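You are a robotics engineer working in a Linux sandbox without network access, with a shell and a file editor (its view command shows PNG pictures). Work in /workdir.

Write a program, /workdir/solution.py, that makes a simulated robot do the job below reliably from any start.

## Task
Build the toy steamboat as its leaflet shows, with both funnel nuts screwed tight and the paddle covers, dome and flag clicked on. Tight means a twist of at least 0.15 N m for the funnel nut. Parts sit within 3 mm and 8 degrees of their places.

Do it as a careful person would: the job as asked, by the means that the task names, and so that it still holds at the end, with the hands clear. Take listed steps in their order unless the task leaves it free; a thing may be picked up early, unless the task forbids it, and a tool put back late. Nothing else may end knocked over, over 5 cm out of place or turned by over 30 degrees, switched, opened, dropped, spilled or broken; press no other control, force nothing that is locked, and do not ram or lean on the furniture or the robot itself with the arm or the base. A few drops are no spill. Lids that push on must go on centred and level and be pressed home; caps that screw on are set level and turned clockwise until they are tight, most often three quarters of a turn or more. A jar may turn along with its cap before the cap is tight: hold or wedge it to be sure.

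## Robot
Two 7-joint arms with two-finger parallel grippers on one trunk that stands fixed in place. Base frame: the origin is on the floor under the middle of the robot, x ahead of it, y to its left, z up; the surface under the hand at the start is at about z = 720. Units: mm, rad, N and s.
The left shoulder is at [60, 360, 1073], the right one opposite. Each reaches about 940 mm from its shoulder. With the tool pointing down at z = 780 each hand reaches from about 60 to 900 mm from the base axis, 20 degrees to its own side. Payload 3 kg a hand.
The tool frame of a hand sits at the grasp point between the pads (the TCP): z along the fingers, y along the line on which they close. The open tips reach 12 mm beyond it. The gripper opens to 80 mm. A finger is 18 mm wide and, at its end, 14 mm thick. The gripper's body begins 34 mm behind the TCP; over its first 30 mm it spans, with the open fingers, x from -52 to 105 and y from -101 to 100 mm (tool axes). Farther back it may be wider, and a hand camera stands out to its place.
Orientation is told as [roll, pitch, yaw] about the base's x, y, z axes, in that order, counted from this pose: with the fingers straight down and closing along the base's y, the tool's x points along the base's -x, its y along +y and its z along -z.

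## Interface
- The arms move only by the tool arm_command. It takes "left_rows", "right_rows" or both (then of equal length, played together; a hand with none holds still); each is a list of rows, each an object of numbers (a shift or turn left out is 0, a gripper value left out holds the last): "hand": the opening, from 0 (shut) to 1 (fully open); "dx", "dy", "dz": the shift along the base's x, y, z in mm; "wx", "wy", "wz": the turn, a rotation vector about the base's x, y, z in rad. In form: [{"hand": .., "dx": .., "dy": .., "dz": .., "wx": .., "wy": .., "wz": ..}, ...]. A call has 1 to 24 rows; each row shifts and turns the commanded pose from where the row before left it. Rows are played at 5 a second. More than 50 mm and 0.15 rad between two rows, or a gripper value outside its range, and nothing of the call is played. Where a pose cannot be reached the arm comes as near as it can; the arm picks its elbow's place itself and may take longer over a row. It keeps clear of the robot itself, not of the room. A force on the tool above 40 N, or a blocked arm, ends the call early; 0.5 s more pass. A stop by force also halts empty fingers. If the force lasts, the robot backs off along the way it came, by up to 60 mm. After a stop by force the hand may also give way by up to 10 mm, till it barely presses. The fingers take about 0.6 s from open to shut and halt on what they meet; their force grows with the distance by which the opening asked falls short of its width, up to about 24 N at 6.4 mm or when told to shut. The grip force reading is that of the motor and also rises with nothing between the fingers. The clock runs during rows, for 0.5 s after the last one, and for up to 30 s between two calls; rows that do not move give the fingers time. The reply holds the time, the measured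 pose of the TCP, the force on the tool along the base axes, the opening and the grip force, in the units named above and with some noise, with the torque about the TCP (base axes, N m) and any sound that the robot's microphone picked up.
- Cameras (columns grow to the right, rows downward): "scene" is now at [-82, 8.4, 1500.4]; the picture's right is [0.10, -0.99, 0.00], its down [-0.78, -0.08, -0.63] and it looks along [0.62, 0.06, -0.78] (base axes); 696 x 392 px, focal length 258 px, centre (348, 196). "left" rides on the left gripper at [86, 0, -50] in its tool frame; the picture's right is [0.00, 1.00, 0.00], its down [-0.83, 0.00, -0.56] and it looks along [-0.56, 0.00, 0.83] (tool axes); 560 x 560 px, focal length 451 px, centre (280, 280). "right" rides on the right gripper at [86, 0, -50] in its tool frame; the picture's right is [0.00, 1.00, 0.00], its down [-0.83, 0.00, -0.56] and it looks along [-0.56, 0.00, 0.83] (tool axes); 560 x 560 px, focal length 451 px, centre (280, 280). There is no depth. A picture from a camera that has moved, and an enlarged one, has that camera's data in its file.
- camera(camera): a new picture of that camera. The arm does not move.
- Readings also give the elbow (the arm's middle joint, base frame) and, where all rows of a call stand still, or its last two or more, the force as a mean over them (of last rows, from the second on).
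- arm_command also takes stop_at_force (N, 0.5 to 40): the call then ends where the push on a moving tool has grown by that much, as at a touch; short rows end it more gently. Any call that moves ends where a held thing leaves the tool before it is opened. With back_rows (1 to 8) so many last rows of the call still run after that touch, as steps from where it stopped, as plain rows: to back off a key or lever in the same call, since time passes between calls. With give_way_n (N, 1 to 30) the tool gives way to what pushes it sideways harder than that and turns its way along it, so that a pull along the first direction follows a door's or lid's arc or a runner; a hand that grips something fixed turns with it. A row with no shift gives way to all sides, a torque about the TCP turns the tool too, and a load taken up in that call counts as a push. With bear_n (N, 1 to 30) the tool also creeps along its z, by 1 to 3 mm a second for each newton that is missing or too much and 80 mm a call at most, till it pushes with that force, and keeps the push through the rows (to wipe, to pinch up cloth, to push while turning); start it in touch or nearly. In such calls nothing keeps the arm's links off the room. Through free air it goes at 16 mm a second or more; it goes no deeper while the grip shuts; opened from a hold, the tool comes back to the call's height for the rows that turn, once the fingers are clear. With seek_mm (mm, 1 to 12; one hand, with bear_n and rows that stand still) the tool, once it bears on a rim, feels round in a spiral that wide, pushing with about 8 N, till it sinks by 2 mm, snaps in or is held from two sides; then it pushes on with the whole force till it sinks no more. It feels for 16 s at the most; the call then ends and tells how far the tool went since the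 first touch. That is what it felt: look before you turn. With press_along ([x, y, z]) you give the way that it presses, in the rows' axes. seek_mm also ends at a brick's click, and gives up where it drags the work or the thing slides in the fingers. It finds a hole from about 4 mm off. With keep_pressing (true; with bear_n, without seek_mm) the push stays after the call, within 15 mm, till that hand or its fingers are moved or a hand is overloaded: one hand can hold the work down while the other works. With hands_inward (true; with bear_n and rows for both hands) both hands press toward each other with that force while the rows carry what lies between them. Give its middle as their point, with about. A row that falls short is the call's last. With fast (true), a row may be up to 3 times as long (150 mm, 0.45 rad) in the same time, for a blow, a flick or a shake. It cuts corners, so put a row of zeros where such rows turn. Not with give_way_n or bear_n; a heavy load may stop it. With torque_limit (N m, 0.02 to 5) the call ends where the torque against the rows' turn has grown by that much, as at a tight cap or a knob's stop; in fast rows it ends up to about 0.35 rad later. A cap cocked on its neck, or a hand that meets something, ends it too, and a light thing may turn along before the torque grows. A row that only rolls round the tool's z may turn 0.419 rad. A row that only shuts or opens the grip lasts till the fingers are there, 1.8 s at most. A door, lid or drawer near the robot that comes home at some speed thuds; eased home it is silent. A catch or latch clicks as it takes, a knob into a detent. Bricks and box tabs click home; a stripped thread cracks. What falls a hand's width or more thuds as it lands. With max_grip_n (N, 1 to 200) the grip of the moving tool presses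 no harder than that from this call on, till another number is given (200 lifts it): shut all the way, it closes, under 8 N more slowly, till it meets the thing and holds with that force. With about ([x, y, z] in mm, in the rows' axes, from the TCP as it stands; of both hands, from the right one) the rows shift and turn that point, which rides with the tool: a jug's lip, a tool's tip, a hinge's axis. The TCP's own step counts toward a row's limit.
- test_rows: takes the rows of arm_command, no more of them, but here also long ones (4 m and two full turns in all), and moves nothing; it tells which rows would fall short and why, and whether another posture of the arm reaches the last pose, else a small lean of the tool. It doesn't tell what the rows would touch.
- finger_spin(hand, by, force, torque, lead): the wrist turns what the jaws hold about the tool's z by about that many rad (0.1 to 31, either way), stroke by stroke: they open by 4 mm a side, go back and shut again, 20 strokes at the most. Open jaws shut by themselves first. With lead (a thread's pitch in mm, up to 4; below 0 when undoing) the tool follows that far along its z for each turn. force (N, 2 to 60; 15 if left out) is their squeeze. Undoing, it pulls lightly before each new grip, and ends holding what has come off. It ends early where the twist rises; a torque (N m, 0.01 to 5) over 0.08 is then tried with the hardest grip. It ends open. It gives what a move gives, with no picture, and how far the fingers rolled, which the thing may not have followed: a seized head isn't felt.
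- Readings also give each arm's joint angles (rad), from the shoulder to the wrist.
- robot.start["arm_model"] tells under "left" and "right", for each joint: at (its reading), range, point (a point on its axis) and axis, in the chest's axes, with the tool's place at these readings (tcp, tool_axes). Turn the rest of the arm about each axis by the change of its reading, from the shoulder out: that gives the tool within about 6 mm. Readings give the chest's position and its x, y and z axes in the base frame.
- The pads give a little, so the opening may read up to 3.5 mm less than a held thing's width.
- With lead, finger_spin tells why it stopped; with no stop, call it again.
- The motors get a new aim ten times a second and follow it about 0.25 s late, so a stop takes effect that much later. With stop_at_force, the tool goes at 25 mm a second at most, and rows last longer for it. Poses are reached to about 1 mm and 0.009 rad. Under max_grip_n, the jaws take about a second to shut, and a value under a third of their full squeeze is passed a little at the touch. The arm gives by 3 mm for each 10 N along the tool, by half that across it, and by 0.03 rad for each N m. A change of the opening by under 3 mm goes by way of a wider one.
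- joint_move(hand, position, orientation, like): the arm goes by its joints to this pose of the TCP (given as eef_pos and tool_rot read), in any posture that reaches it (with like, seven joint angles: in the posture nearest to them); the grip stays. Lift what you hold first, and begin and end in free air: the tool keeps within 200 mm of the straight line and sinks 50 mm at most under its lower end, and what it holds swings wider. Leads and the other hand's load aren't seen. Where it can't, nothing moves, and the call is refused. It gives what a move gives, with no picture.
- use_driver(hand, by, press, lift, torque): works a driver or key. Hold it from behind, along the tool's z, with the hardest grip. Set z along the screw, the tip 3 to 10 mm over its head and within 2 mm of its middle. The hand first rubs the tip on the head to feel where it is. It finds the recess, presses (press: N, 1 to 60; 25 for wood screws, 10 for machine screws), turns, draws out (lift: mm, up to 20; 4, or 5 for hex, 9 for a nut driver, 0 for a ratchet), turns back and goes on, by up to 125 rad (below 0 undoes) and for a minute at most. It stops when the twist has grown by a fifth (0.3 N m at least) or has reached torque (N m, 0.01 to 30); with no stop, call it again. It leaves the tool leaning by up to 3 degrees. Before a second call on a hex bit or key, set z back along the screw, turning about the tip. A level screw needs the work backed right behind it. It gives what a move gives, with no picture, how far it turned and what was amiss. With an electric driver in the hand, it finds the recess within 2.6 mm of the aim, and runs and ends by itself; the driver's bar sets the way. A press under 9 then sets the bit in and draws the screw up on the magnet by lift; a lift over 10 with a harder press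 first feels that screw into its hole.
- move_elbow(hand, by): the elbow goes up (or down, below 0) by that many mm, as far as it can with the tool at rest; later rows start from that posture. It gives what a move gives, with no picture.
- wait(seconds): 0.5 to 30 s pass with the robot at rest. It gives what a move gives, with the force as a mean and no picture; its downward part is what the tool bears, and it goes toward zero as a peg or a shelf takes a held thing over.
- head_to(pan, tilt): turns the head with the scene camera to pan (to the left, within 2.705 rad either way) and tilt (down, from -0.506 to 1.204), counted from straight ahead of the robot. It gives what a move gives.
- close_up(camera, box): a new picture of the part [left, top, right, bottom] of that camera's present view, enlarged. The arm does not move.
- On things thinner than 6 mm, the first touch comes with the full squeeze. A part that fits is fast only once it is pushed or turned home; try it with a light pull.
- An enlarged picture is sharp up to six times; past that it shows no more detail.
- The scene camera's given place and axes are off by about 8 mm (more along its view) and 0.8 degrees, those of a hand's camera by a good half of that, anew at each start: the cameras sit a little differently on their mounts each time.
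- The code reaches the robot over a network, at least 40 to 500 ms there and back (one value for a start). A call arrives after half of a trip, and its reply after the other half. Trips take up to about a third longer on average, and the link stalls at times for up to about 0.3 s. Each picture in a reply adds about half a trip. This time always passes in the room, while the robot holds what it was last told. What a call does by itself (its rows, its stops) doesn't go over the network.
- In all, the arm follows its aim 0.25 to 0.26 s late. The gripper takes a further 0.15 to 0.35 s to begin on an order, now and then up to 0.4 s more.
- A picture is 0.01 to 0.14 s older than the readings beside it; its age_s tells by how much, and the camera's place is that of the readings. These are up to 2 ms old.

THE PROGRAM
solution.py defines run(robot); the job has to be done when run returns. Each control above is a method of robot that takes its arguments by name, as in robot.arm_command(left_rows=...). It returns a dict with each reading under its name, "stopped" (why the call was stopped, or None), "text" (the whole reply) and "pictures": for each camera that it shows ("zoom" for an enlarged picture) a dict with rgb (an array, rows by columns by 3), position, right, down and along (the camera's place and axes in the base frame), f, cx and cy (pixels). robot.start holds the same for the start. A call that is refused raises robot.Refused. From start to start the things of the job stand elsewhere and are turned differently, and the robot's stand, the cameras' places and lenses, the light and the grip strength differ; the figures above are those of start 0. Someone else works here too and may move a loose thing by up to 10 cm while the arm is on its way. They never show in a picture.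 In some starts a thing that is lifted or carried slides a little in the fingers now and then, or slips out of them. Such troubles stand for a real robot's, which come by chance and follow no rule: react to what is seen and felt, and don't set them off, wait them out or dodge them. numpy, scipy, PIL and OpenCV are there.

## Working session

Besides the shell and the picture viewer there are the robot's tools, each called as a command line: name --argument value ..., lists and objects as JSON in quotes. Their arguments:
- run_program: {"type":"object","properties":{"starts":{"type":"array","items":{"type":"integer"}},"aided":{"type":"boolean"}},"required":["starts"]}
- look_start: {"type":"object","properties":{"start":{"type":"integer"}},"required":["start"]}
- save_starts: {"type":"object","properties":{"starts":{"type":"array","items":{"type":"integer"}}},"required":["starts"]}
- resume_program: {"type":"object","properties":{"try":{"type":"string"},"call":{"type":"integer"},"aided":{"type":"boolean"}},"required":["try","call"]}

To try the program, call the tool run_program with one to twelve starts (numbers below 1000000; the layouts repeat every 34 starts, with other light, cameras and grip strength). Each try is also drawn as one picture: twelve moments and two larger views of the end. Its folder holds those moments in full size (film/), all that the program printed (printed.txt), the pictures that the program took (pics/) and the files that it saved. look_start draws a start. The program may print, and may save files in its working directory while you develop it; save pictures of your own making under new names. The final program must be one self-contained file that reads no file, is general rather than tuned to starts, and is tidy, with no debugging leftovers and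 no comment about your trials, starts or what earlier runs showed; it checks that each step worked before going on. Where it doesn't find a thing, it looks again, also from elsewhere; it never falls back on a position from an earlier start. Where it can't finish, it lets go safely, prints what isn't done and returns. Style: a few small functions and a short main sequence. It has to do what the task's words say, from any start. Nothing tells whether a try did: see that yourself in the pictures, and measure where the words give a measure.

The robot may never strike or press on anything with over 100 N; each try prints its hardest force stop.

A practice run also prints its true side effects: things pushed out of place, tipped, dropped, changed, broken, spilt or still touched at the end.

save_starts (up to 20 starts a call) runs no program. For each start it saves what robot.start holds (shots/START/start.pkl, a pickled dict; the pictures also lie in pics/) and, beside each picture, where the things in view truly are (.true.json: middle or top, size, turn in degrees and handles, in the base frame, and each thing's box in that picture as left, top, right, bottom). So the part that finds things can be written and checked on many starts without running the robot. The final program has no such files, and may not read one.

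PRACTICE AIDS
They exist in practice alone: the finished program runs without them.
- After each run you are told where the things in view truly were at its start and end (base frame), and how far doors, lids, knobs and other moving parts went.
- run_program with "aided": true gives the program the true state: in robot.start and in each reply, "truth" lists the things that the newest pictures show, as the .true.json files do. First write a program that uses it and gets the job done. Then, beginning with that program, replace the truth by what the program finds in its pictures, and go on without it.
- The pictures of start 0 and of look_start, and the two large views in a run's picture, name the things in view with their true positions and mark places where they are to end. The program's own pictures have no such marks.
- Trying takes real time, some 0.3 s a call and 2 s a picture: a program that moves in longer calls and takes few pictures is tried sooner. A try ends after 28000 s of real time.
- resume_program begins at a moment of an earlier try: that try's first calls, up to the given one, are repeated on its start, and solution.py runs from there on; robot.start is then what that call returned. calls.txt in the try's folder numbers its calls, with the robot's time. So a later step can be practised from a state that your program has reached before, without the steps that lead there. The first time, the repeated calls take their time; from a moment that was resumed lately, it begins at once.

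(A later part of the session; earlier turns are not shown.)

```bash
cd /workdir; grep PROBE runs/014_start1/log.txt; wc runs/014_start*/log.txt; cut -c1-220 runs/014_start2/log.txt | head -150
```

```text
PROBE [ -1.2 -12.2   9. ] 0.2
PROBE [ -1.6 -11.3   2.6] 0.2
PROBE [  0.9 -11.2  -1.3] 0.2
PROBE [ -0.4 -13.4  -6.4] 0.2
PROBE [ -0.7 -15.5 -10.1] 0.2
PROBE [ -0.3 -18.  -14.1] 0.2
PROBE [  0.1 -19.5 -17. ] 0.2
PROBE [ -0.4 -22.  -21.5] 0.2
    62   1274   6656 runs/014_start1/log.txt
   131   2701  14218 runs/014_start2/log.txt
   179   4073  20973 runs/014_start3/log.txt
   342   8542  44095 runs/014_start4/log.txt
   218   6073  31546 runs/014_start5/log.txt
   334   8954  46058 runs/014_start7/log.txt
  1266  31617 163546 total
   #1 2s r 8 [602.1 -219.1 316.1 | -0.1 -0.1 109.8] F[-0.2  0.8 -0.4] o80.2   
   #2 6s l 13 [-597.7 -218.2 315.6 | -0.3 -0.0 70.0] F[-0.1 -0.3 -0.4] o80.0   
survey: cabin [-129. -162.  -35.] t0; roof [  35. -218.  -27.] t0; wheelhouse [-238.   18.  -35.] t0; paddle cover [-223.  -65.  -35.] t0; paddle cover [-226.  111.  -44.] t0; paddle wheel [-211. -209.   -7.] t90; paddle
   #14 37s r 17 [47.0 -107.7 230.4 | 0.8 -0.7 94.9] F[-0.1 -0.6 -0. ] o80.2   
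   #16 41s r 15 [144.3 -23.3 161.6 | 23.4 -2.4 168.4] F[ 0.3 -0.5 -0.5] o80.2   
   #18 45s r 17 [50.5 36.2 229.3 | 13.2 10.0 -104.4] F[ 0.4 -0.   0.4] o80.2   
   #20 49s r 16 [2.2 -0.1 146.0 | -37.5 0.2 175.7] F[-0.4  0.2  0.4] o80.2   
calib right 0.65 [578.1 45.7 764.7 | 0.1 -0.0 -89.8] [-2.4 -0.4 3.2 | 0.1 -0.0 0.3] 1.0003 [1.14, 1.12, 1.26]
   #22 55s r 19 [644.4 -200.3 316.2 | -0.3 0.0 109.9] F[ 0.9 -0.8  0.1] o80.2   
   #23 59s l 17 [30.7 -110.0 230.2 | 0.7 -0.8 84.8] F[0.4 0.3 0. ] o80.0   
   #25 63s l 15 [-104.0 -21.7 162.3 | 1.5 -15.7 9.7] F[ 0.5  0.1 -0.8] o80.0   
   #27 67s l 17 [30.8 35.0 229.9 | 9.2 11.9 -74.6] F[0.  1.  0.6] o80.0   
   #29 71s l 16 [38.0 -1.3 144.8 | 0.1 24.2 -0.3] F[ 0.3 -0.4 -0.4] o80.0   
calib left 0.62 [578.4 45.4 763.9 | 0.0 0.0 -90.1] [6.4 3.9 0.7 | -0.1 0.1 -0.1] 1.0005 [1.02, 1.01, 1.09]
== seat 5 cabin after call 30 cpu 30
   #36 77s l 17 [-127.2 -162.0 49.1 | 0.2 -0.2 82.0] F[ 0.5  0.9 -0.8] o63.6   
 refit cabin [-128.8 -161.2 -35.8 | 0.0 -0.1 82.0] moved 1.2 score 0.93 sup 0.74 img 0
   #38 80s l 6 [-128.5 -162.6 27.6 | 0.1 -0.1 82.0] F[-0.3 -0.   0.1] o63.6 {'stop_at_force': 6}  
   #39 82s l 8 [-129.1 -161.4 -3.2 | 0.1 -0.1 82.0] F[ 0.3 -0.8  0.2] o63.6 {'stop_at_force': 6}  
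   #40 84s l 3 [-129.1 -161.4 -3.2 | 0.2 -0.2 82.0] F[-0.1 -0.2 -0.7] o51.5   
   #41 85s l 4 part [-129.1 -160.5 -15.5 | 0.1 -0.1 82.0] F[-0.1 -0.5 -1.1] o51.5 {'stop_at_force': 15}  
   #42 89s l 15 part [1.2 -1.2 96.3 | 0.1 -0.3 0.2] F[ 0.1 -0.1  0.1] o51.5   
 in hand cabin slip [0.0 0.7 -0.0 | 0.2 0.1 0.1] sup 0.66 hull off [ 0.8  0.1 -0.6] 0.59 img 1
   #44 92s l 4 part [0.8 -0.2 85.0 | 0.2 -0.2 -0.2] F[ 0.4  1.1 -0.1] o51.5 {'stop_at_force': 5}  
   #45 92s l 1 part [0.7 -0.5 85.2 | -0.3 -0.1 -0.2] F[ 0.6  0.2 -0.4] o51.5 {'stop_at_force': 5}  
   #46 93s l 1 part [0.4 -0.4 85.2 | -0.3 0.3 -0.2] F[-0.1  0.2  0.1] o51.5 {'stop_at_force': 5}  
   #47 94s l 1 part [-0.6 0.9 86.0 | -0.3 0.3 -0.2] F[-0.   0.4 -0.7] o51.5 {'stop_at_force': 5}  
   #48 95s l 1 part [0.4 1.0 85.3 | 0.1 -0.1 0.1] F[ 0.3 -0.2 -1.2] o51.5 {'stop_at_force': 5}  
   #49 100s l 24 part [0.0 -0.4 24.9 | 0.1 -0.1 0.1] F[-0.2  1.1 -0.2] o51.5 {'stop_at_force': 5}  
   #50 102s l 7 part [0.8 -0.2 8.6 | 0.1 -0.1 0.1] F[ 0.3  0.7 -1.2] o51.5 {'stop_at_force': 5}  
   #51 104s l 3 part [0.7 -0.3 8.4 | 0.1 -0.1 0.1] F[ 0.9  0.1 -0.1] o59.3   
   #52 105s l 3 [-0.5 -1.1 85.7 | -0.1 -0.2 0.1] F[-0.2  0.4 -0.6] o59.3   
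 INSPECT cabin off [0.8 -0.6 -0.0 | -0.0 -0.3 0.1] sup 0.60 True img 2
== seat 6 roof after call 53 cpu 33
   #59 108s l 9 [33.4 -218.7 34.9 | 0.7 -0.3 -0.0] F[-0.3 -0.9  0.1] o71.5   
 refit roof [35.6 -216.8 -27.7 | 0.1 0.1 -0.0] moved 1.6 score 0.92 sup 0.76 img 3
   #61 110s l 6 [37.1 -215.9 15.0 | 0.1 0.2 0.1] F[-0.7  0.6  0.5] o71.5 {'stop_at_force': 6}  
   #62 113s l 8 [36.2 -216.9 -13.6 | 0.1 0.2 0.1] F[-0.6 -1.1 -0.3] o71.5 {'stop_at_force': 6}  
   #63 115s l 3 [36.2 -217.0 -13.7 | 0.1 0.2 0.1] F[-0.5  0.1 -0.1] o55.1   
   #64 116s l 5 part [35.2 -217.3 -7.1 | 0.1 0.1 0.1] F[ 1.3 -0.6 -0.7] o55.1 {'stop_at_force': 15}  
   #65 119s l 9 part [-0.9 0.4 97.8 | 0.1 0.2 0.1] F[-0.7 -0.4 -0.5] o55.1   
 in hand roof slip [0.3 0.3 0.1 | 0.6 -0.2 -0.1] sup 0.72 hull off [ 0.5 -0.1 -0.7] 0.54 img 4
   #67 121s l 4 part [0.4 -0.1 85.8 | 0.2 -0.2 -0.0] F[-0.8 -0.3 -0. ] o55.1 {'stop_at_force': 5}  
   #68 127s l 24 part [0.4 -0.1 28.3 | 0.1 -0.2 -0.0] F[-0.3 -0.7  0.8] o55.1 {'stop_at_force': 5} stopped in row 24 (left hand): the force on the tool changed by as much as was asked; the  {'stopped in row 24 (left hand
   #69 128s l 3 part [0.4 -0.1 28.3 | 0.2 -0.2 -0.0] F[ 0.2 -0.3 -0.1] o63.5   
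   #70 130s l 2 [1.6 -0.6 85.1 | -0.4 0.2 0.1] F[ 0.  -0.1  0.1] o63.5   
 INSPECT roof off [0.0 0.1 0.5 | -0.3 -0.2 -0.0] sup 0.73 True img 5
== seat 7 funnel after call 71 cpu 35
   #77 133s l 10 [132.7 -271.5 34.9 | 0.0 -0.2 -0.1] F[-0.4 -0.3 -0. ] o39.5   
 refit funnel [134.7 -270.2 -45.1 | -0.0 -0.2 -3.3] moved 2.9 score 0.85 sup 0.68 img 6
   #79 136s l 6 [134.5 -270.2 13.2 | -0.1 -0.1 -0.1] F[-0.1 -0.   0.5] o39.5 {'stop_at_force': 6}  
   #80 138s l 8 [135.2 -270.5 -17.4 | -0.1 -0.1 0.0] F[-0.8  0.3 -0. ] o39.5 {'stop_at_force': 6}  
   #81 139s l 3 [135.1 -270.6 -17.4 | -0.1 -0.1 0.0] F[-0.7  0.2 -0.1] o23.1   
   #82 141s l 4 part [134.0 -270.5 -24.8 | -0.1 -0.3 0.0] F[ 0.1 -0.1  0.8] o23.1 {'stop_at_force': 15}  
   #83 144s l 11 part [-28.1 -1.1 98.7 | 0.2 0.2 0.3] F[ 0.2  0.7 -0.3] o23.1   
 in hand funnel slip [0.5 0.3 0.2 | -0.0 0.7 0.0] sup 0.66 hull off [ 0.4 -0.1 -0.5] 0.62 img 7
   #85 146s l 4 part [-28.6 -0.7 84.1 | 0.1 -0.1 -0.2] F[-0.4 -0.1  0.5] o23.1 {'stop_at_force': 5}  
   #86 147s l 1 part [-28.6 -0.6 84.3 | 0.1 -0.1 -0.2] F[0.1 0.2 0.2] o23.1 {'stop_at_force': 5}  
   #87 148s l 1 part [-28.4 0.0 85.5 | -0.2 -0.1 0.2] F[-0.5  0.5 -1. ] o23.1 {'stop_at_force': 5}  
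   #88 149s l 1 part [-29.6 0.2 84.4 | -0.2 -0.1 0.2] F[-1.5 -0.1 -1. ] o23.1 {'stop_at_force': 5}  
   #89 149s l 1 part [-29.6 0.2 84.5 | -0.2 -0.1 0.2] F[-0.1 -0.1  0.2] o23.1 {'stop_at_force': 5}  
   #90 151s l 22 part [-28.9 -0.1 79.6 | -0.2 -0.1 0.2] F[-0.  -0.2  0.4] o23.1 {'stop_at_force': 5} stopped in row 5 (left hand): the force on the tool changed by as much as was asked; the c {'stopped in row 5 (left han
   #91 171s l 3 part [-28.4 -1.0 35.7 | 0.1 -0.3 -1.5] F[7.1 0.3 8.8] o22.6 {'bear_n': 8, 'seek_mm': 3, 'press_along': [0, 0, -1]}  {'the left tool went since the first touch': [-1.8, -0.3, -0.2]}
      TEXT left joints allow a turn about the tool's z of: [3.142, -3.84] / the left tool went since the first touch: [-1.8, -0.3, -0.2]
   #92 173s l 3 part [-28.3 -1.1 35.6 | 0.1 -0.2 -1.5] F[0.2 0.6 0.2] o31.5   
   #93 174s l 2 [-31.3 -2.4 102.8 | -0.1 -0.5 -0.4] F[ 0.5 -0.2 -0.3] o31.5   
 INSPECT funnel off [-0.3 -0.9 0.7 | 0.1 0.1 -0.9] sup 0.69 True img 8
== seat 8 funnel after call 94 cpu 38
   #100 178s l 11 [-290.8 -166.8 35.0 | 0.2 -0.1 -0.1] F[-0.2 -0.1  0.5] o39.7   
 refit funnel [-288.0 -167.2 -45.6 | -0.1 0.3 -3.8] moved 1.9 score 0.61 sup 0.72 img 9
   #102 180s l 6 [-289.2 -167.8 12.0 | 0.1 0.5 0.0] F[-0.1  0.5  0.2] o39.7 {'stop_at_force': 6}  
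   #103 182s l 8 [-288.5 -167.7 -17.5 | -0.4 0.5 -0.1] F[0.2 0.1 0.2] o39.7 {'stop_at_force': 6}  
   #104 184s l 3 [-288.5 -167.8 -17.3 | -0.4 0.5 -0.1] F[1.  0.5 0.6] o23.6   
   #105 185s l 5 part [-288.4 -167.9 -26.0 | -0.4 0.3 -0.1] F[-1.1 -0.5 -0.5] o23.6 {'stop_at_force': 15}  
   #106 189s l 13 part [29.0 2.0 96.8 | -0.2 -0.1 0.0] F[-0.4 -0.4  0.4] o23.6   
 in hand funnel slip [0.2 0.7 0.5 | 0.2 0.4 0.1] sup 0.65 hull off [ 0.1  0.6 -0.5] 0.52 img 10
   #108 191s l 4 part [28.8 0.1 85.5 | 0.0 -0.1 0.0] F[-0.1  0.2  0.1] o23.6 {'stop_at_force': 5}  
   #109 196s l 22 part [29.6 0.3 36.1 | 0.0 -0.1 0.0] F[-0.9 -0.3  0.3] o23.6 {'stop_at_force': 5} stopped in row 22 (left hand): the force on the tool changed by as much as was asked; the  {'stopped in row 22 (left hand
   #110 198s l 3 part [29.7 -0.8 36.1 | 0.0 -0.1 0.0] F[ 0.6 -0.4  0.1] o31.9   
   #111 199s l 3 [26.6 -0.5 109.4 | -0.2 -0.3 -0.0] F[0.9 0.  0.8] o31.9   
 INSPECT funnel off [0.6 0.6 0.7 | -0.1 -0.4 -1.7] sup 0.70 True img 11
== seat 9 funnel nut after call 112 cpu 40
   #118 202s l 9 [234.6 -121.3 33.0 | 0.2 -0.2 0.1] F[0.6 1.1 0.1] o45.6   
 refit funnel nut [234.3 -118.3 -34.6 | -0.0 0.7 0.0] moved 2.2 score 0.46 sup 0.65 img 12
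   #120 207s l 6 [235.1 -118.4 8.2 | 0.0 0.9 -0.4] F[-0.6 -0.   0.2] o45.6 {'stop_at_force': 6}  
   #121 209s l 8 [235.8 -117.3 -21.3 | -0.1 0.7 -0.1] F[-0.2 -1.3  1.4] o45.6 {'stop_at_force': 6}  
   #122 211s l 3 [235.8 -117.3 -21.2 | -0.1 0.7 -0.1] F[-0.1  0.8 -0.8] o29.4   
   #123 212s l 4 part [234.8 -117.9 -16.2 | 0.0 0.7 -0.1] F[ 0.8 -0.9  0.4] o29.4 {'stop_at_force': 15}  
   #124 215s l 11 part [-30.1 0.6 96.7 | 0.2 0.0 -0.2] F[-0.8  0.5 -0.4] o29.4   
 in hand funnel nut slip [2.5 0.4 -0.3 | 0.0 -0.1 -0.0] sup 0.61 hull off [ 0.  -0.6 -0.6] 0.44 img 13
   #126 218s l 4 part [-28.3 0.3 84.7 | 0.1 0.0 0.2] F[ 0.1 -0.7  0. ] o29.4 {'stop_at_force': 5}  
   #127 218s l 1 part [-28.4 0.5 84.9 | 0.1 0.0 0.2] F[-0.6 -0.2  0.2] o29.4 {'stop_at_force': 5}  
   #128 219s l 1 part [-28.3 -0.2 83.5 | -0.3 0.0 -0.1] F[ 0.1  0.2 -0.4] o29.4 {'stop_at_force': 5}  
   #129 220s l 1 part [-28.7 -0.3 84.4 | -0.2 0.0 -0.1] F[-1.  -0.2  0.1] o29.4 {'stop_at_force': 5}  
   #130 222s l 8 part [-28.4 -1.1 79.7 | -0.2 0.0 -0.1] F[-0.3  0.7 -0.2] o29.4 {'stop_at_force': 5} stopped in row 4 (left hand): the force on the tool changed by as much as was asked; the c {'stopped in row 4 (left han
   #131 285s l finger_spin part [-30.8 -3.0 74.8 | -0.3 0.6 -160.6] F[-0.2  0.7 -0.4] o45.4 {'by': 25, 'force': 20, 'torque': 0.22, 'lead': 1.5}  {'fingers rolled': 18.5, 'strokes': 7}
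      TEXT fingers rolled: 18.5 / strokes: 7
   #132 346s l finger_spin part [-30.5 -2.9 72.4 | 0.4 1.0 -160.6] F[ 1.  -0.6  0.1] o45.5 {'by': 25, 'force': 20, 'torque': 0.22, 'lead': 1.5}  {'fingers rolled': 15.708, 'strokes': 6}
      TEXT fingers rolled: 15.708 / strokes: 6
   #133 390s l finger_spin part [-28.1 -0.9 71.6 | 0.8 -0.3 -13.6] F[-0.   0.2  0.1] o45.7 {'by': 25, 'force': 20, 'torque': 0.22, 'lead': 1.5} the twist at the wrist rose to the torque asked for {'fingers rolled': 6.353
      TEXT fingers rolled: 6.353 / strokes: 5 / stopped: the twist at the wrist rose to the torque asked for
   #134 392s l 3 part [-28.1 -0.9 71.6 | 0.8 -0.3 -13.6] F[-0.4 -0.2 -0.1] o37.7   
   #135 393s l 2 [-27.9 -1.9 130.1 | 0.8 -0.1 -13.6] F[-1.4 -0.5 -0.8] o37.7   
 INSPECT funnel nut off [-0.0 -0.9 0.6 | 0.5 0.3 -2.0] sup 0.68 True img 14
== seat 10 funnel nut after call 136 cpu 45
   #142 396s l 9 [127.1 -175.3 29.1 | 0.2 -0.1 -15.0] F[ 0.3  0.9 -0.2] o45.5   
PRINT the funnel nut is no longer where it was
   #144 400s l 2 [127.1 -175.1 67.9 | 0.2 -0.2 -14.9] F[ 0.6  0.3 -0.2] o45.5   
   #145 404s l 20 [-556.8 -201.0 317.7 | 0.2 -0.2 69.8] F[ 0.1 -0.8  0.7] o45.5   
survey: wheelhouse [-238.   18.  -35.] t0; paddle cover [-223.  -66.  -35.] t0; paddle cover [-227.  112.  -43.] t1; paddle wheel [-211. -209.   -7.] t90; paddle wheel [-211. -129.   -7.] t90; dome [ 268. -261.  -37.] t2
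   #158 429s r 17 [123.2 -176.7 29.5 | 0.1 -0.1 105.2] F[ 0.2  0.2 -0.3] o46.3   
PRINT the funnel nut is no longer where it was
   #160 434s r 2 [123.7 -176.6 68.5 | 0.1 -0.1 105.1] F[-0.  -0.8 -1.1] o46.3   
   #161 438s r 16 [647.0 -199.5 315.7 | -0.2 -0.2 109.9] F[ 0.4 -0.4 -0.3] o46.3   
survey: wheelhouse [-238.   18.  -34.] t1; paddle cover [-223.  -66.  -35.] t0; paddle cover [-223.  105.  -37.] t9; paddle wheel [-211. -209.   -7.] t90; paddle wheel [-211. -129.   -7.] t90; dome [ 269. -261.  -36.] t2
   #174 462s r 17 [128.7 -175.8 30.5 | 0.1 -0.1 105.0] F[ 0.  -0.  -0.1] o46.3   
 refit funnel nut [187.6 -228.2 -39.4 | 16.6 3.9 72.8] moved 83.3 score 0.41 sup 0.44 img 15
PRINT there is no way to grasp the funnel nut
   #176 468s r 2 [129.5 -176.6 70.9 | 0.2 -0.2 105.0] F[0.4 0.9 0.1] o46.3   
   #177 470s r 6 [197.4 -248.4 114.6 | -8.9 6.5 109.5] F[-1.1 -0.1 -0.7] o80.2   
 refit funnel nut [125.4 -174.8 -35.3 | 0.4 -0.2 -3.2] moved 84.0 score 0.69 sup 0.75 img 16
   #184 474s r 6 [127.7 -175.7 26.5 | 0.1 -0.5 104.8] F[ 1.1 -0.1 -0.1] o46.1   
PRINT the funnel nut is no longer where it was
   #186 478s r 2 [127.7 -175.2 67.4 | 0.1 -0.5 104.8] F[-0.1  0.1 -0.4] o46.1   
   #187 482s r 16 [641.8 -200.5 317.3 | 0.1 0.1 110.1] F[-0.3 -0.9 -0.6] o46.1   
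survey: wheelhouse [-238.   18.  -34.] t1; paddle cover [-223.  -66.  -35.] t0; paddle cover [-223.  105.  -37.] t9; paddle wheel [-211. -209.   -7.] t90; paddle wheel [-211. -129.   -7.] t90; dome [ 269. -261.  -37.] t1
   #200 506s r 17 [128.0 -175.7 28.2 | -0.2 -0.5 104.8] F[-0.  -0.3  0.6] o46.1   
PRINT the funnel nut is no longer where it was
   #202 510s r 2 [128.6 -175.0 68.0 | -0.1 -0.4 104.8] F[-0.5  0.5  0.2] o46.1   
   #203 514s r 16 [645.2 -201.5 320.2 | 0.0 -0.1 109.3] F[0.6 0.4 0.5] o46.1   
end cpu 123
```

```bash
cd /workdir; ls runs/014_start2/pics | head -80 | tr '\n' ' '; cat dev/lib.py; cat dev/ov.sh; sed -n 1,5p runs/014_start2/calls.txt; grep -n "^14[0-4]" runs/014_start2/calls.txt | cut -c1-200
```

```text
000_left.json 000_left.png 000_right.json 000_right.png 000_scene.json 000_scene.png 005_scene.json 005_scene.png 006_zoom.json 006_zoom.png 007_zoom.json 007_zoom.png 008_scene.json 008_scene.png 009_zoom.json 009_zoom.png 010_zoom.json 010_zoom.png 011_zoom.json 011_zoom.png 012_zoom.json 012_zoom.png 013_zoom.json 013_zoom.png 014_zoom.json 014_zoom.png 017_right.json 017_right.png 019_right.json 019_right.png 022_right.json 022_right.png 024_right.json 024_right.png 028_left.json 028_left.png 031_left.json 031_left.png 033_left.json 033_left.png 036_left.json 036_left.png 044_left.json 044_left.png 052_left.json 052_left.png 064_left.json 064_left.png 072_left.json 072_left.png 080_left.json 080_left.png 086_left.json 086_left.png 093_left.json 093_left.png 101_left.json 101_left.png 112_left.json 112_left.png 119_left.json 119_left.png 126_left.json 126_left.png 132_left.json 132_left.png 140_left.json 140_left.png 147_left.json 147_left.png 161_left.json 161_left.png 168_left.json 168_left.png 171_scene.json 171_scene.png 172_zoom.json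 172_zoom.png 173_zoom.json 173_zoom.png import glob,pickle,sys,json,time
exec(''.join(open(f).read() for f in sorted(glob.glob('/workdir/src/*.py'))))
np.set_printoptions(suppress=True,precision=2,linewidth=200)
def draw(v,items,count=900,crop=None,size=None,col=(0,255,0),text=None):
    im=v.rgb[:,:,::-1].copy(); U=[v.outline(sh,T,count)[1] for sh,T in items]; U=np.concatenate(U+[np.zeros((0,2))]); k=1; o=np.zeros(2)
    if crop and len(U):
        c=(U.max(0)+U.min(0))/2; h=(U.max(0)-U.min(0)).max()/2*crop; o=c-h; k=size/(2*h)
        im=cv2.warpAffine(im,np.array([[k,0,-k*o[0]],[0,k,-k*o[1]]]),(size,size),flags=cv2.INTER_CUBIC)
    for u in (U-o)*k: cv2.circle(im,tuple(np.round(u*8).astype(int)),5,col,-1,cv2.LINE_AA,3)
    if text: cv2.putText(im,text,(2,11),0,.4,(0,0,0),3); cv2.putText(im,text,(2,11),0,.4,(0,255,255),1)
    return im
def mont(ims,cols,out='/workdir/m.png',scale=1):
    h=max(i.shape[0] for i in ims); w=max(i.shape[1] for i in ims)
    M=np.zeros((-(-len(ims)//cols)*h,cols*w,3),np.uint8)
    for k,i in enumerate(ims):
        r,c=divmod(k,cols); M[r*h:r*h+i.shape[0],c*w:c*w+i.shape[1]]=i
    cv2.imwrite(out,M if scale==1 else cv2.resize(M,None,fx=scale,fy=scale,interpolation=cv2.INTER_AREA))
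RUNS=sorted(glob.glob('/workdir/runs/010_*'))+sorted(glob.glob('/workdir/runs/008_*'))
I4=np.eye(4)
def gfit(build,x,views,reaches=(3,1.5,.8,.5),count=500):
    x=np.array(x,float)
    for reach in reaches:
        sh,T=build(x); rows=[]; P=[build(x+e*1e-2) for e in np.eye(len(x))]
        for v in views:
            pts,uv,ac=v.outline(sh,T,count)
            if len(pts)<5: continue
            a,b=sh.ends[:,0],sh.ends[:,1]; w=b-a
            t=np.clip(((pts[:,None]-a)*w).sum(2)/(w*w).sum(1),0,1); d=norm(a+t[...,None]*w-pts[:,None],axis=2); k=d.argmin(1); t=t[np.arange(len(k)),k][:,None]
            base=v.pixel(apply(T,a[k]+t*w[k]))
            J=np.stack([((v.pixel(apply(T2,s2.ends[k,0]*(1-t)+t*s2.ends[k,1]))-base)*ac).sum(1)/1e-2 for s2,T2 in P],1)
            rows.append(v.evidence(J,apply(T,pts),uv,ac,reach))
        st,q=align(rows,reach,np.zeros(len(x)),np.full(len(x),10.)); x+=st
    return x,q
def scene(run,tags=('tile',)):
    L=pickle.load(open(run+'/log.pkl','rb')); cam=Camera(None,'scene',None)
    cam.frame,cam.mount,cam.lens,cam.tint=pickle.load(open('/tmp/scenecal.pkl','rb'))[run]
    return cam,[View(cam,l['pic']) for l in L[:-1] if l['tag'] in tags],L[-1]
def loadpic(f):
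    j=json.load(open(f[:-4]+'.json')); j['rgb']=cv2.imread(f)[:,:,::-1].copy(); return j
#!/bin/bash
# ov.sh RUN [from [to]] -> m.png of overlays
cd /workdir; f=$(ls runs/$1/o*.jpg | awk -v a=${2:-0} -v b=${3:-999} 'NR>a && NR<=b+1'); python - $f <<'P'
import sys,cv2,numpy as np
ims=[cv2.imread(f) for f in sys.argv[1:]]; c=min(6,len(ims)); h,w=ims[0].shape[:2]
M=np.zeros((-(-len(ims)//c)*h,c*w,3),np.uint8)
for k,i in enumerate(ims): M[k//c*h:k//c*h+h,k%c*w:k%c*w+w]=i
cv2.imwrite('m.png',M)
P
1 2.4 s arm_command
2 5.7 s arm_command
3 6.9 s head_to
4 6.9 s camera
5 7.1 s close_up
140:140 393.6 s test_rows
141:141 393.6 s test_rows
142:142 396.1 s arm_command
143:143 396.1 s camera
144:144 399.5 s arm_command
```

```bash
cd /workdir; sed -n '/== seat 0/,$p' runs/014_start3/log.txt | cut -c1-260 | grep -v "stop_at_force" | head -90
```

```text
== seat 0 ballast after call 30 cpu 34
   #34 test_rows right hand would fall short row 5 (row 5: the arm would meet the other arm; short by 194.0 mm and 0.541 rad; no clear posture reaches the last pose from here)
   #38 test_rows right hand would fall short row 5 (row 5: the arm would meet the other arm; short by 194.0 mm and 0.541 rad; no clear posture reaches the last pose from here)
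   #42 test_rows right hand would fall short row 5 (row 5: the arm would meet the other arm; short by 194.0 mm and 0.541 rad; no clear posture reaches the last pose from here)
   #46 test_rows right hand would fall short row 5 (row 5: the arm would meet the other arm; short by 194.0 mm and 0.541 rad; no clear posture reaches the last pose from here)
   #50 test_rows right hand would fall short row 5 (row 5: the arm would meet the other arm; short by 194.0 mm and 0.541 rad; no clear posture reaches the last pose from here)
   #54 test_rows right hand would fall short row 5 (row 5: the arm would meet the other arm; short by 194.0 mm and 0.541 rad; no clear posture reaches the last pose from here)
   #58 test_rows right hand would fall short row 5 (row 5: the arm would meet the other arm; short by 194.0 mm and 0.541 rad; no clear posture reaches the last pose from here)
   #62 test_rows right hand would fall short row 5 (row 5: the arm would meet the other arm; short by 194.0 mm and 0.541 rad; no clear posture reaches the last pose from here)
   #66 test_rows right hand would fall short row 5 (row 5: the arm would meet the other arm; short by 194.0 mm and 0.541 rad; no clear posture reaches the last pose from here)
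   #70 test_rows right hand would fall short row 5 (row 5: the arm would meet the other arm; short by 194.0 mm and 0.541 rad; no clear posture reaches the last pose from here)
PRINT no hand gets over the ballast
   #71 132s l 2 [48.7 -3.2 191.5 | -0.3 24.7 0.4] F[ 0.2 -0.2  0.3] o79.7   
   #75 test_rows right hand would fall short row 5 (row 5: the arm would meet the other arm; short by 182.0 mm and 0.524 rad; no clear posture reaches the last pose from here)
   #79 test_rows right hand would fall short row 5 (row 5: the arm would meet the other arm; short by 182.0 mm and 0.524 rad; no clear posture reaches the last pose from here)
   #83 test_rows right hand would fall short row 5 (row 5: the arm would meet the other arm; short by 182.0 mm and 0.524 rad; no clear posture reaches the last pose from here)
   #87 test_rows right hand would fall short row 5 (row 5: the arm would meet the other arm; short by 182.0 mm and 0.524 rad; no clear posture reaches the last pose from here)
   #91 test_rows right hand would fall short row 5 (row 5: the arm would meet the other arm; short by 182.0 mm and 0.524 rad; no clear posture reaches the last pose from here)
   #95 test_rows right hand would fall short row 5 (row 5: the arm would meet the other arm; short by 182.0 mm and 0.524 rad; no clear posture reaches the last pose from here)
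   #99 test_rows right hand would fall short row 5 (row 5: the arm would meet the other arm; short by 182.0 mm and 0.524 rad; no clear posture reaches the last pose from here)
   #103 test_rows right hand would fall short row 5 (row 5: the arm would meet the other arm; short by 182.0 mm and 0.524 rad; no clear posture reaches the last pose from here)
   #107 test_rows right hand would fall short row 5 (row 5: the arm would meet the other arm; short by 182.0 mm and 0.524 rad; no clear posture reaches the last pose from here)
   #111 test_rows right hand would fall short row 5 (row 5: the arm would meet the other arm; short by 182.0 mm and 0.524 rad; no clear posture reaches the last pose from here)
PRINT no hand gets over the ballast
   #112 201s l 2 [65.1 -2.1 227.2 | -0.3 24.7 0.4] F[-0.2  0.6  0.1] o79.7   
   #116 test_rows right hand would fall short row 5 (row 5: the arm would meet the other arm; short by 182.0 mm and 0.524 rad; no clear posture reaches the last pose from here)
   #120 test_rows right hand would fall short row 5 (row 5: the arm would meet the other arm; short by 182.0 mm and 0.524 rad; no clear posture reaches the last pose from here)
   #124 test_rows right hand would fall short row 5 (row 5: the arm would meet the other arm; short by 182.0 mm and 0.524 rad; no clear posture reaches the last pose from here)
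   #128 test_rows right hand would fall short row 5 (row 5: the arm would meet the other arm; short by 182.0 mm and 0.524 rad; no clear posture reaches the last pose from here)
   #132 test_rows right hand would fall short row 5 (row 5: the arm would meet the other arm; short by 182.0 mm and 0.524 rad; no clear posture reaches the last pose from here)
   #136 test_rows right hand would fall short row 5 (row 5: the arm would meet the other arm; short by 182.0 mm and 0.524 rad; no clear posture reaches the last pose from here)
   #140 test_rows right hand would fall short row 5 (row 5: the arm would meet the other arm; short by 182.0 mm and 0.524 rad; no clear posture reaches the last pose from here)
   #144 test_rows right hand would fall short row 5 (row 5: the arm would meet the other arm; short by 182.0 mm and 0.524 rad; no clear posture reaches the last pose from here)
   #148 test_rows right hand would fall short row 5 (row 5: the arm would meet the other arm; short by 182.0 mm and 0.524 rad; no clear posture reaches the last pose from here)
   #152 test_rows right hand would fall short row 5 (row 5: the arm would meet the other arm; short by 182.0 mm and 0.524 rad; no clear posture reaches the last pose from here)
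PRINT no hand gets over the ballast
   #153 292s l 2 [81.8 -1.0 262.8 | -0.3 24.7 0.4] F[ 0.1  0.5 -0.6] o79.7   
   #157 test_rows right hand would fall short row 5 (row 5: the arm would meet the other arm; short by 184.0 mm and 0.524 rad; no clear posture reaches the last pose from here; it does with the tool turned by [0.0, -0.524, 0.0] rad about the base
   #161 test_rows right hand would fall short row 5 (row 5: the arm would meet the other arm; short by 184.0 mm and 0.524 rad; no clear posture reaches the last pose from here; it does with the tool turned by [0.0, -0.524, 0.0] rad about the base
   #165 test_rows right hand would fall short row 5 (row 5: the arm would meet the other arm; short by 184.0 mm and 0.524 rad; no clear posture reaches the last pose from here; it does with the tool turned by [0.0, -0.524, 0.0] rad about the base
   #169 test_rows right hand would fall short row 5 (row 5: the arm would meet the other arm; short by 184.0 mm and 0.524 rad; no clear posture reaches the last pose from here; it does with the tool turned by [0.0, -0.524, 0.0] rad about the base
   #173 test_rows right hand would fall short row 5 (row 5: the arm would meet the other arm; short by 184.0 mm and 0.524 rad; no clear posture reaches the last pose from here; it does with the tool turned by [0.0, -0.524, 0.0] rad about the base
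   #177 test_rows right hand would fall short row 5 (row 5: the arm would meet the other arm; short by 184.0 mm and 0.524 rad; no clear posture reaches the last pose from here; it does with the tool turned by [0.0, -0.524, 0.0] rad about the base
   #181 test_rows right hand would fall short row 5 (row 5: the arm would meet the other arm; short by 184.0 mm and 0.524 rad; no clear posture reaches the last pose from here; it does with the tool turned by [0.0, -0.524, 0.0] rad about the base
   #185 test_rows right hand would fall short row 5 (row 5: the arm would meet the other arm; short by 184.0 mm and 0.524 rad; no clear posture reaches the last pose from here; it does with the tool turned by [0.0, -0.524, 0.0] rad about the base
   #189 test_rows right hand would fall short row 5 (row 5: the arm would meet the other arm; short by 184.0 mm and 0.524 rad; no clear posture reaches the last pose from here; it does with the tool turned by [0.0, -0.524, 0.0] rad about the base
   #193 test_rows right hand would fall short row 5 (row 5: the arm would meet the other arm; short by 184.0 mm and 0.524 rad; no clear posture reaches the last pose from here; it does with the tool turned by [0.0, -0.524, 0.0] rad about the base
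PRINT no hand gets over the ballast
   #194 407s l 2 [98.7 -0.1 298.2 | -0.3 24.7 0.4] F[ 0.3  0.5 -0.7] o79.7   
   #198 test_rows right hand would fall short row 5 (row 5: the arm would meet the other arm; short by 182.0 mm and 0.524 rad; no clear posture reaches the last pose from here; it does with the tool turned by [0.0, -0.262, 0.0] rad about the base
   #202 test_rows right hand would fall short row 5 (row 5: the arm would meet the other arm; short by 182.0 mm and 0.524 rad; no clear posture reaches the last pose from here; it does with the tool turned by [0.0, -0.262, 0.0] rad about the base
   #206 test_rows right hand would fall short row 5 (row 5: the arm would meet the other arm; short by 182.0 mm and 0.524 rad; no clear posture reaches the last pose from here; it does with the tool turned by [0.0, -0.262, 0.0] rad about the base
   #210 test_rows right hand would fall short row 5 (row 5: the arm would meet the other arm; short by 182.0 mm and 0.524 rad; no clear posture reaches the last pose from here; it does with the tool turned by [0.0, -0.262, 0.0] rad about the base
   #214 test_rows right hand would fall short row 5 (row 5: the arm would meet the other arm; short by 182.0 mm and 0.524 rad; no clear posture reaches the last pose from here; it does with the tool turned by [0.0, -0.262, 0.0] rad about the base
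   #218 test_rows right hand would fall short row 5 (row 5: the arm would meet the other arm; short by 182.0 mm and 0.524 rad; no clear posture reaches the last pose from here; it does with the tool turned by [0.0, -0.262, 0.0] rad about the base
   #222 test_rows right hand would fall short row 5 (row 5: the arm would meet the other arm; short by 182.0 mm and 0.524 rad; no clear posture reaches the last pose from here; it does with the tool turned by [0.0, -0.262, 0.0] rad about the base
   #226 test_rows right hand would fall short row 5 (row 5: the arm would meet the other arm; short by 182.0 mm and 0.524 rad; no clear posture reaches the last pose from here; it does with the tool turned by [0.0, -0.262, 0.0] rad about the base
   #230 test_rows right hand would fall short row 5 (row 5: the arm would meet the other arm; short by 182.0 mm and 0.524 rad; no clear posture reaches the last pose from here; it does with the tool turned by [0.0, -0.262, 0.0] rad about the base
   #234 test_rows right hand would fall short row 5 (row 5: the arm would meet the other arm; short by 182.0 mm and 0.524 rad; no clear posture reaches the last pose from here; it does with the tool turned by [0.0, -0.262, 0.0] rad about the base
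PRINT no hand gets over the ballast
   #235 544s l 2 [115.0 -0.1 334.7 | -0.3 24.7 0.4] F[ 0.3 -0.1  0.2] o79.7   
== seat 1 paddle wheel after call 235 cpu 400
   #241 552s l 17 [-213.4 -208.2 65.5 | -0.2 0.1 -0.5] F[ 0.2  0.3 -0.1] o32.1   
 refit paddle wheel [-206.6 -207.5 -10.8 | 91.0 0.8 -1.6] moved 5.9 score 0.76 sup 0.59 img 0
PRINT there is no way to grasp the paddle wheel
   #243 562s l 2 [-215.2 -206.8 106.6 | -0.2 0.1 -0.4] F[ 0.7  0.7 -0.5] o32.1   
   #244 573s l 13 [-211.7 -227.6 135.9 | -5.5 7.9 70.0] F[ 0.8  0.2 -1. ] o79.9   
 refit paddle wheel [-209.0 -210.2 -9.7 | 86.0 -2.4 1.6] moved 3.7 score 0.75 sup 0.59 img 1
PRINT there is no way to grasp the paddle wheel
   #246 582s l 2 [-208.5 -221.5 174.6 | -5.5 7.8 70.0] F[-0.2  0.4 -0.4] o79.9   
   #247 591s l 4 [-215.1 -229.9 135.5 | -5.7 8.1 69.9] F[0.1 0.2 0.1] o79.9   
 refit paddle wheel [-209.0 -210.1 -9.7 | 85.8 -1.6 1.0] moved 0.1 score 0.70 sup 0.55 img 2
PRINT there is no way to grasp the paddle wheel
   #249 601s l 2 [-212.8 -224.2 176.2 | -5.7 8.1 70.0] F[0.3 0.3 0.1] o79.9   
   #250 610s l 4 [-215.0 -228.0 135.4 | -5.7 8.1 69.9] F[-0.3  0.1 -0.1] o79.9   
 refit paddle wheel [-208.8 -209.8 -9.7 | 86.6 -1.1 0.2] moved 0.4 score 0.73 sup 0.60 img 3
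PRINT there is no way to grasp the paddle wheel
   #252 619s l 2 [-212.1 -222.0 177.5 | -5.7 8.1 70.0] F[-0.6  0.6  0.7] o79.9   
   #253 628s l 4 [-216.2 -227.8 135.7 | -5.6 8.0 69.5] F[-0.3  1.1  1. ] o79.9   
 refit paddle wheel [-209.2 -210.4 -9.4 | 85.9 -2.0 1.1] moved 0.8 score 0.69 sup 0.62 img 4
PRINT there is no way to grasp the paddle wheel
   #255 637s l 2 [-213.8 -222.3 175.6 | -5.6 8.0 69.6] F[-0.1  0.4  0.5] o79.9   
== seat 2 paddle wheel after call 255 cpu 468
   #256 646s l 4 [-216.3 -230.8 137.2 | -5.6 8.0 69.6] F[ 0.8 -0.1  0. ] o79.9   
 refit paddle wheel [-208.9 -210.2 -9.5 | 86.1 -2.3 1.5] moved 0.4 score 0.70 sup 0.58 img 5
PRINT there is no way to grasp the paddle wheel
   #258 655s l 2 [-213.9 -226.6 176.0 | -5.6 8.0 69.6] F[ 0.2 -0.1 -0.3] o79.9   
   #259 664s l 4 [-214.8 -229.2 134.4 | -5.5 8.0 69.9] F[-0.2 -1.3  0.7] o79.9   
 refit paddle wheel [-209.1 -210.1 -9.3 | 86.0 -3.1 2.1] moved 0.2 score 0.70 sup 0.62 img 6
PRINT there is no way to grasp the paddle wheel
```

```bash
cd /workdir; sed -n '/== seat 3/,$p' runs/014_start3/log.txt | cut -c1-200 | head -70; ls runs/014_start3/pics | grep png | tr '\n' ' '; dev/ov.sh 014_start3 0 17
```

```text
== seat 3 paddle cover after call 270 cpu 540
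   #276 732s l 10 [-323.9 -124.8 23.8 | 0.3 0.1 115.1] F[-0.4  0.1 -0.6] o47.1   
 refit paddle cover [-322.4 -122.3 -53.2 | 8.6 0.1 115.8] moved 9.7 score 0.78 sup 0.46 img 10
   #278 737s l 6 [-314.7 -126.2 1.4 | 8.6 0.1 115.7] F[ 0.4  0.2 -1. ] o47.1 {'stop_at_force': 6}  
   #279 740s l 8 [-318.0 -124.7 -27.9 | 8.6 0.1 115.7] F[-0.4 -0.1  0.2] o47.1 {'stop_at_force': 6}  
   #280 742s l 3 [-317.8 -124.8 -28.3 | 8.6 0.1 115.7] F[-0.4 -0.2 -0.4] o30.8   
   #281 743s l 4 part [-320.1 -121.6 -34.3 | 8.6 0.1 115.7] F[-0.2 -1.  -0.2] o30.7 {'stop_at_force': 15}  
   #282 749s l 20 part [0.6 67.6 35.2 | 0.1 -0.1 0.3] F[-0.8 -0.1  0.4] o30.7   
 in hand paddle cover slip [3.7 0.0 -2.8 | 0.1 -0.5 0.1] sup 0.31 hull off [ 0.3 -0.4 -0.4] 0.57 img 11
PRINT the paddle cover sits askew in the fingers
   #284 752s l 3 part [4.0 67.8 32.6 | 0.1 -0.3 0.2] F[0.3 0.2 0.7] o38.5   
   #285 754s l 3 [-0.4 66.9 106.4 | 0.1 0.3 0.0] F[ 0.4 -0.8  0.3] o38.5   
   #286 755s l 2 [0.1 66.8 147.1 | 0.1 0.1 0.0] F[ 0.1  0.2 -0.7] o38.5   
   #292 759s l 4 [2.3 65.6 105.3 | 0.1 -0.6 0.3] F[ 0.9  0.1 -0.6] o46.8   
 refit paddle cover [-0.5 65.9 2.1 | -0.1 -0.0 0.3] moved 30.8 score 0.85 sup 0.74 img 12
   #299 764s l 4 [-1.3 66.5 67.9 | -0.2 -0.0 0.4] F[-0.5  0.5 -0.2] o46.8   
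 refit paddle cover [7.0 66.2 -5.1 | -1.4 -0.8 -0.8] moved 10.3 score 0.41 sup 0.53 img 13
PRINT there is no way to grasp the paddle cover
   #301 769s l 2 [-1.1 67.8 108.1 | -0.2 -0.0 0.4] F[ 0.8 -0.3  0.2] o46.8   
   #302 775s l 13 [0.9 47.4 150.8 | -5.6 8.0 69.9] F[-0.4  0.9  0.4] o79.6   
 refit paddle cover [4.9 81.3 -36.1 | -3.5 -1.0 -1.1] moved 34.7 score 0.17 sup 0.43 img 14
PRINT there is no way to grasp the paddle cover
   #304 780s l 2 [2.5 53.0 190.9 | -5.6 8.0 69.9] F[0.3 0.9 0.2] o79.6   
   #305 784s l 5 [-1.2 63.1 122.0 | -5.6 8.0 69.9] F[-0.6 -0.4 -0.3] o79.6   
 refit paddle cover [-0.9 65.7 1.5 | 0.3 -0.7 0.0] moved 41.5 score 0.83 sup 0.68 img 15
   #312 791s l 13 [-1.9 65.7 68.3 | 0.5 -0.7 0.0] F[-0.3 -0.2 -0.4] o46.7   
PRINT the paddle cover is no longer where it was
   #314 794s l 2 [-2.6 64.3 107.9 | 0.5 -0.7 0.0] F[1.  1.  0.2] o46.7   
   #320 800s l 10 [-169.3 36.2 31.9 | 0.0 -0.3 49.8] F[ 0.7  1.1 -0.3] o46.7   
 refit paddle cover [-165.2 42.7 -43.3 | 1.5 -4.6 49.8] moved 10.2 score 0.42 sup 0.62 img 16
PRINT there is no way to grasp the paddle cover
   #322 805s l 2 [-169.2 35.8 69.3 | 0.0 -0.3 49.8] F[0.8 0.2 0.3] o46.7   
== seat 4 paddle cover after call 322 cpu 561
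   #323 810s l 7 [-172.5 23.0 114.3 | -5.6 8.2 69.9] F[-0.4  0.4  0.9] o79.5   
 refit paddle cover [-169.8 35.9 -34.3 | 1.2 1.3 50.3] moved 11.5 score 0.91 sup 0.60 img 17
   #330 816s l 7 [-167.7 35.3 32.7 | 0.9 1.4 50.3] F[0.8 0.3 0.6] o46.7   
 refit paddle cover [-159.5 48.7 -54.4 | 3.1 -7.9 50.1] moved 24.9 score 0.40 sup 0.77 img 18
PRINT there is no way to grasp the paddle cover
   #332 821s l 2 [-165.7 34.5 71.1 | 0.9 1.3 50.4] F[ 0.2  0.3 -1. ] o46.7   
   #333 826s l 7 [-166.8 28.6 103.0 | -5.5 8.0 69.7] F[-0.3  0.4  0.6] o79.5   
 refit paddle cover [-169.0 42.9 -49.8 | 2.1 -3.4 50.1] moved 11.2 score 0.88 sup 0.78 img 19
PRINT there is no way to grasp the paddle cover
   #335 830s l 2 [-164.7 35.9 142.0 | -5.4 7.9 69.7] F[ 0.6  0.4 -0.9] o79.5   
   #336 834s l 4 [-176.2 23.3 106.4 | -5.7 8.2 69.7] F[0.8 0.3 0.4] o79.5   
 refit paddle cover [-169.5 36.2 -35.2 | 1.6 0.9 50.3] moved 15.8 score 0.88 sup 0.63 img 20
   #343 840s l 7 [-165.7 36.1 31.2 | 1.6 1.0 50.3] F[-0.4 -0.7 -0.6] o46.5   
 refit paddle cover [-159.8 48.6 -54.2 | 3.9 -9.8 50.1] moved 23.5 score 0.37 sup 0.78 img 21
PRINT there is no way to grasp the paddle cover
   #345 845s l 2 [-163.6 36.1 72.4 | 1.6 1.0 50.3] F[-0.2 -0.   0.1] o46.5   
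   #346 849s l 7 [-168.2 27.8 103.4 | -5.7 8.1 69.8] F[-0.1 -0.1 -0.1] o79.7   
 refit paddle cover [-167.9 39.7 -43.6 | -2.4 -4.7 48.9] moved 15.2 score 0.86 sup 0.71 img 22
   #353 856s l 8 [-176.5 39.0 31.8 | -2.5 -4.7 48.8] F[ 0.2 -0.3 -0. ] o46.5   
PRINT the paddle cover is no longer where it was
   #355 859s l 2 [-181.8 38.1 71.8 | -2.5 -4.7 48.8] F[ 0.1 -0.6 -0. ] o46.5   
   #356 863s l 15 [-503.3 -253.9 315.2 | -0.1 -0.0 70.2] F[ 0.1 -0.1 -0. ] o46.5   
survey: cabin [  30. -133.  -35.] t0; roof [  35. -218.  -27.] t0; wheelhouse [-167.  -80.  -35.] t0; paddle cover [-168.   37.  -35.] t0; paddle cover [ -6. 117. -44.] t0; paddle wheel [-211. -209.  
   #369 901s l 15 [-168.3 38.7 30.4 | 0.1 0.1 50.1] F[ 0.3  1.  -0.2] o46.5   
 refit paddle cover [-190.1 31.6 -4.9 | -96.1 83.4 -120.2] moved 24.9 score 0.45 sup 0.43 img 23
PRINT there is no way to grasp the paddle cover
   #371 906s l 2 [-167.5 40.0 70.7 | 0.1 0.1 50.1] F[-0.3 -0.3 -0.1] o46.5   
   #372 910s l 15 [-504.2 -251.1 313.4 | 0.2 -0.2 70.1] F[-0.4  0.5 -0.8] o46.5   
end cpu 614
000_left.png 000_right.png 000_scene.png 005_scene.png 006_zoom.png 007_zoom.png 008_scene.png 009_zoom.png 010_zoom.png 011_zoom.png 012_zoom.png 013_zoom.png 014_zoom.png 017_right.png 019_right.png 022_right.png 024_right.png 028_left.png 031_left.png 033_left.png 036_left.png 275_left.png 279_left.png 282_left.png 286_left.png 289_left.png 293_left.png 296_left.png 300_left.png 303_left.png 307_left.png 315_left.png 321_left.png 332_left.png 339_left.png 342_left.png 345_left.png 352_left.png 361_left.png 364_left.png 371_left.png 374_left.png 377_left.png 385_left.png 388_left.png 395_left.png 398_scene.png 399_zoom.png 400_zoom.png 401_zoom.png 402_zoom.png 403_zoom.png 404_zoom.png 411_left.png 
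```

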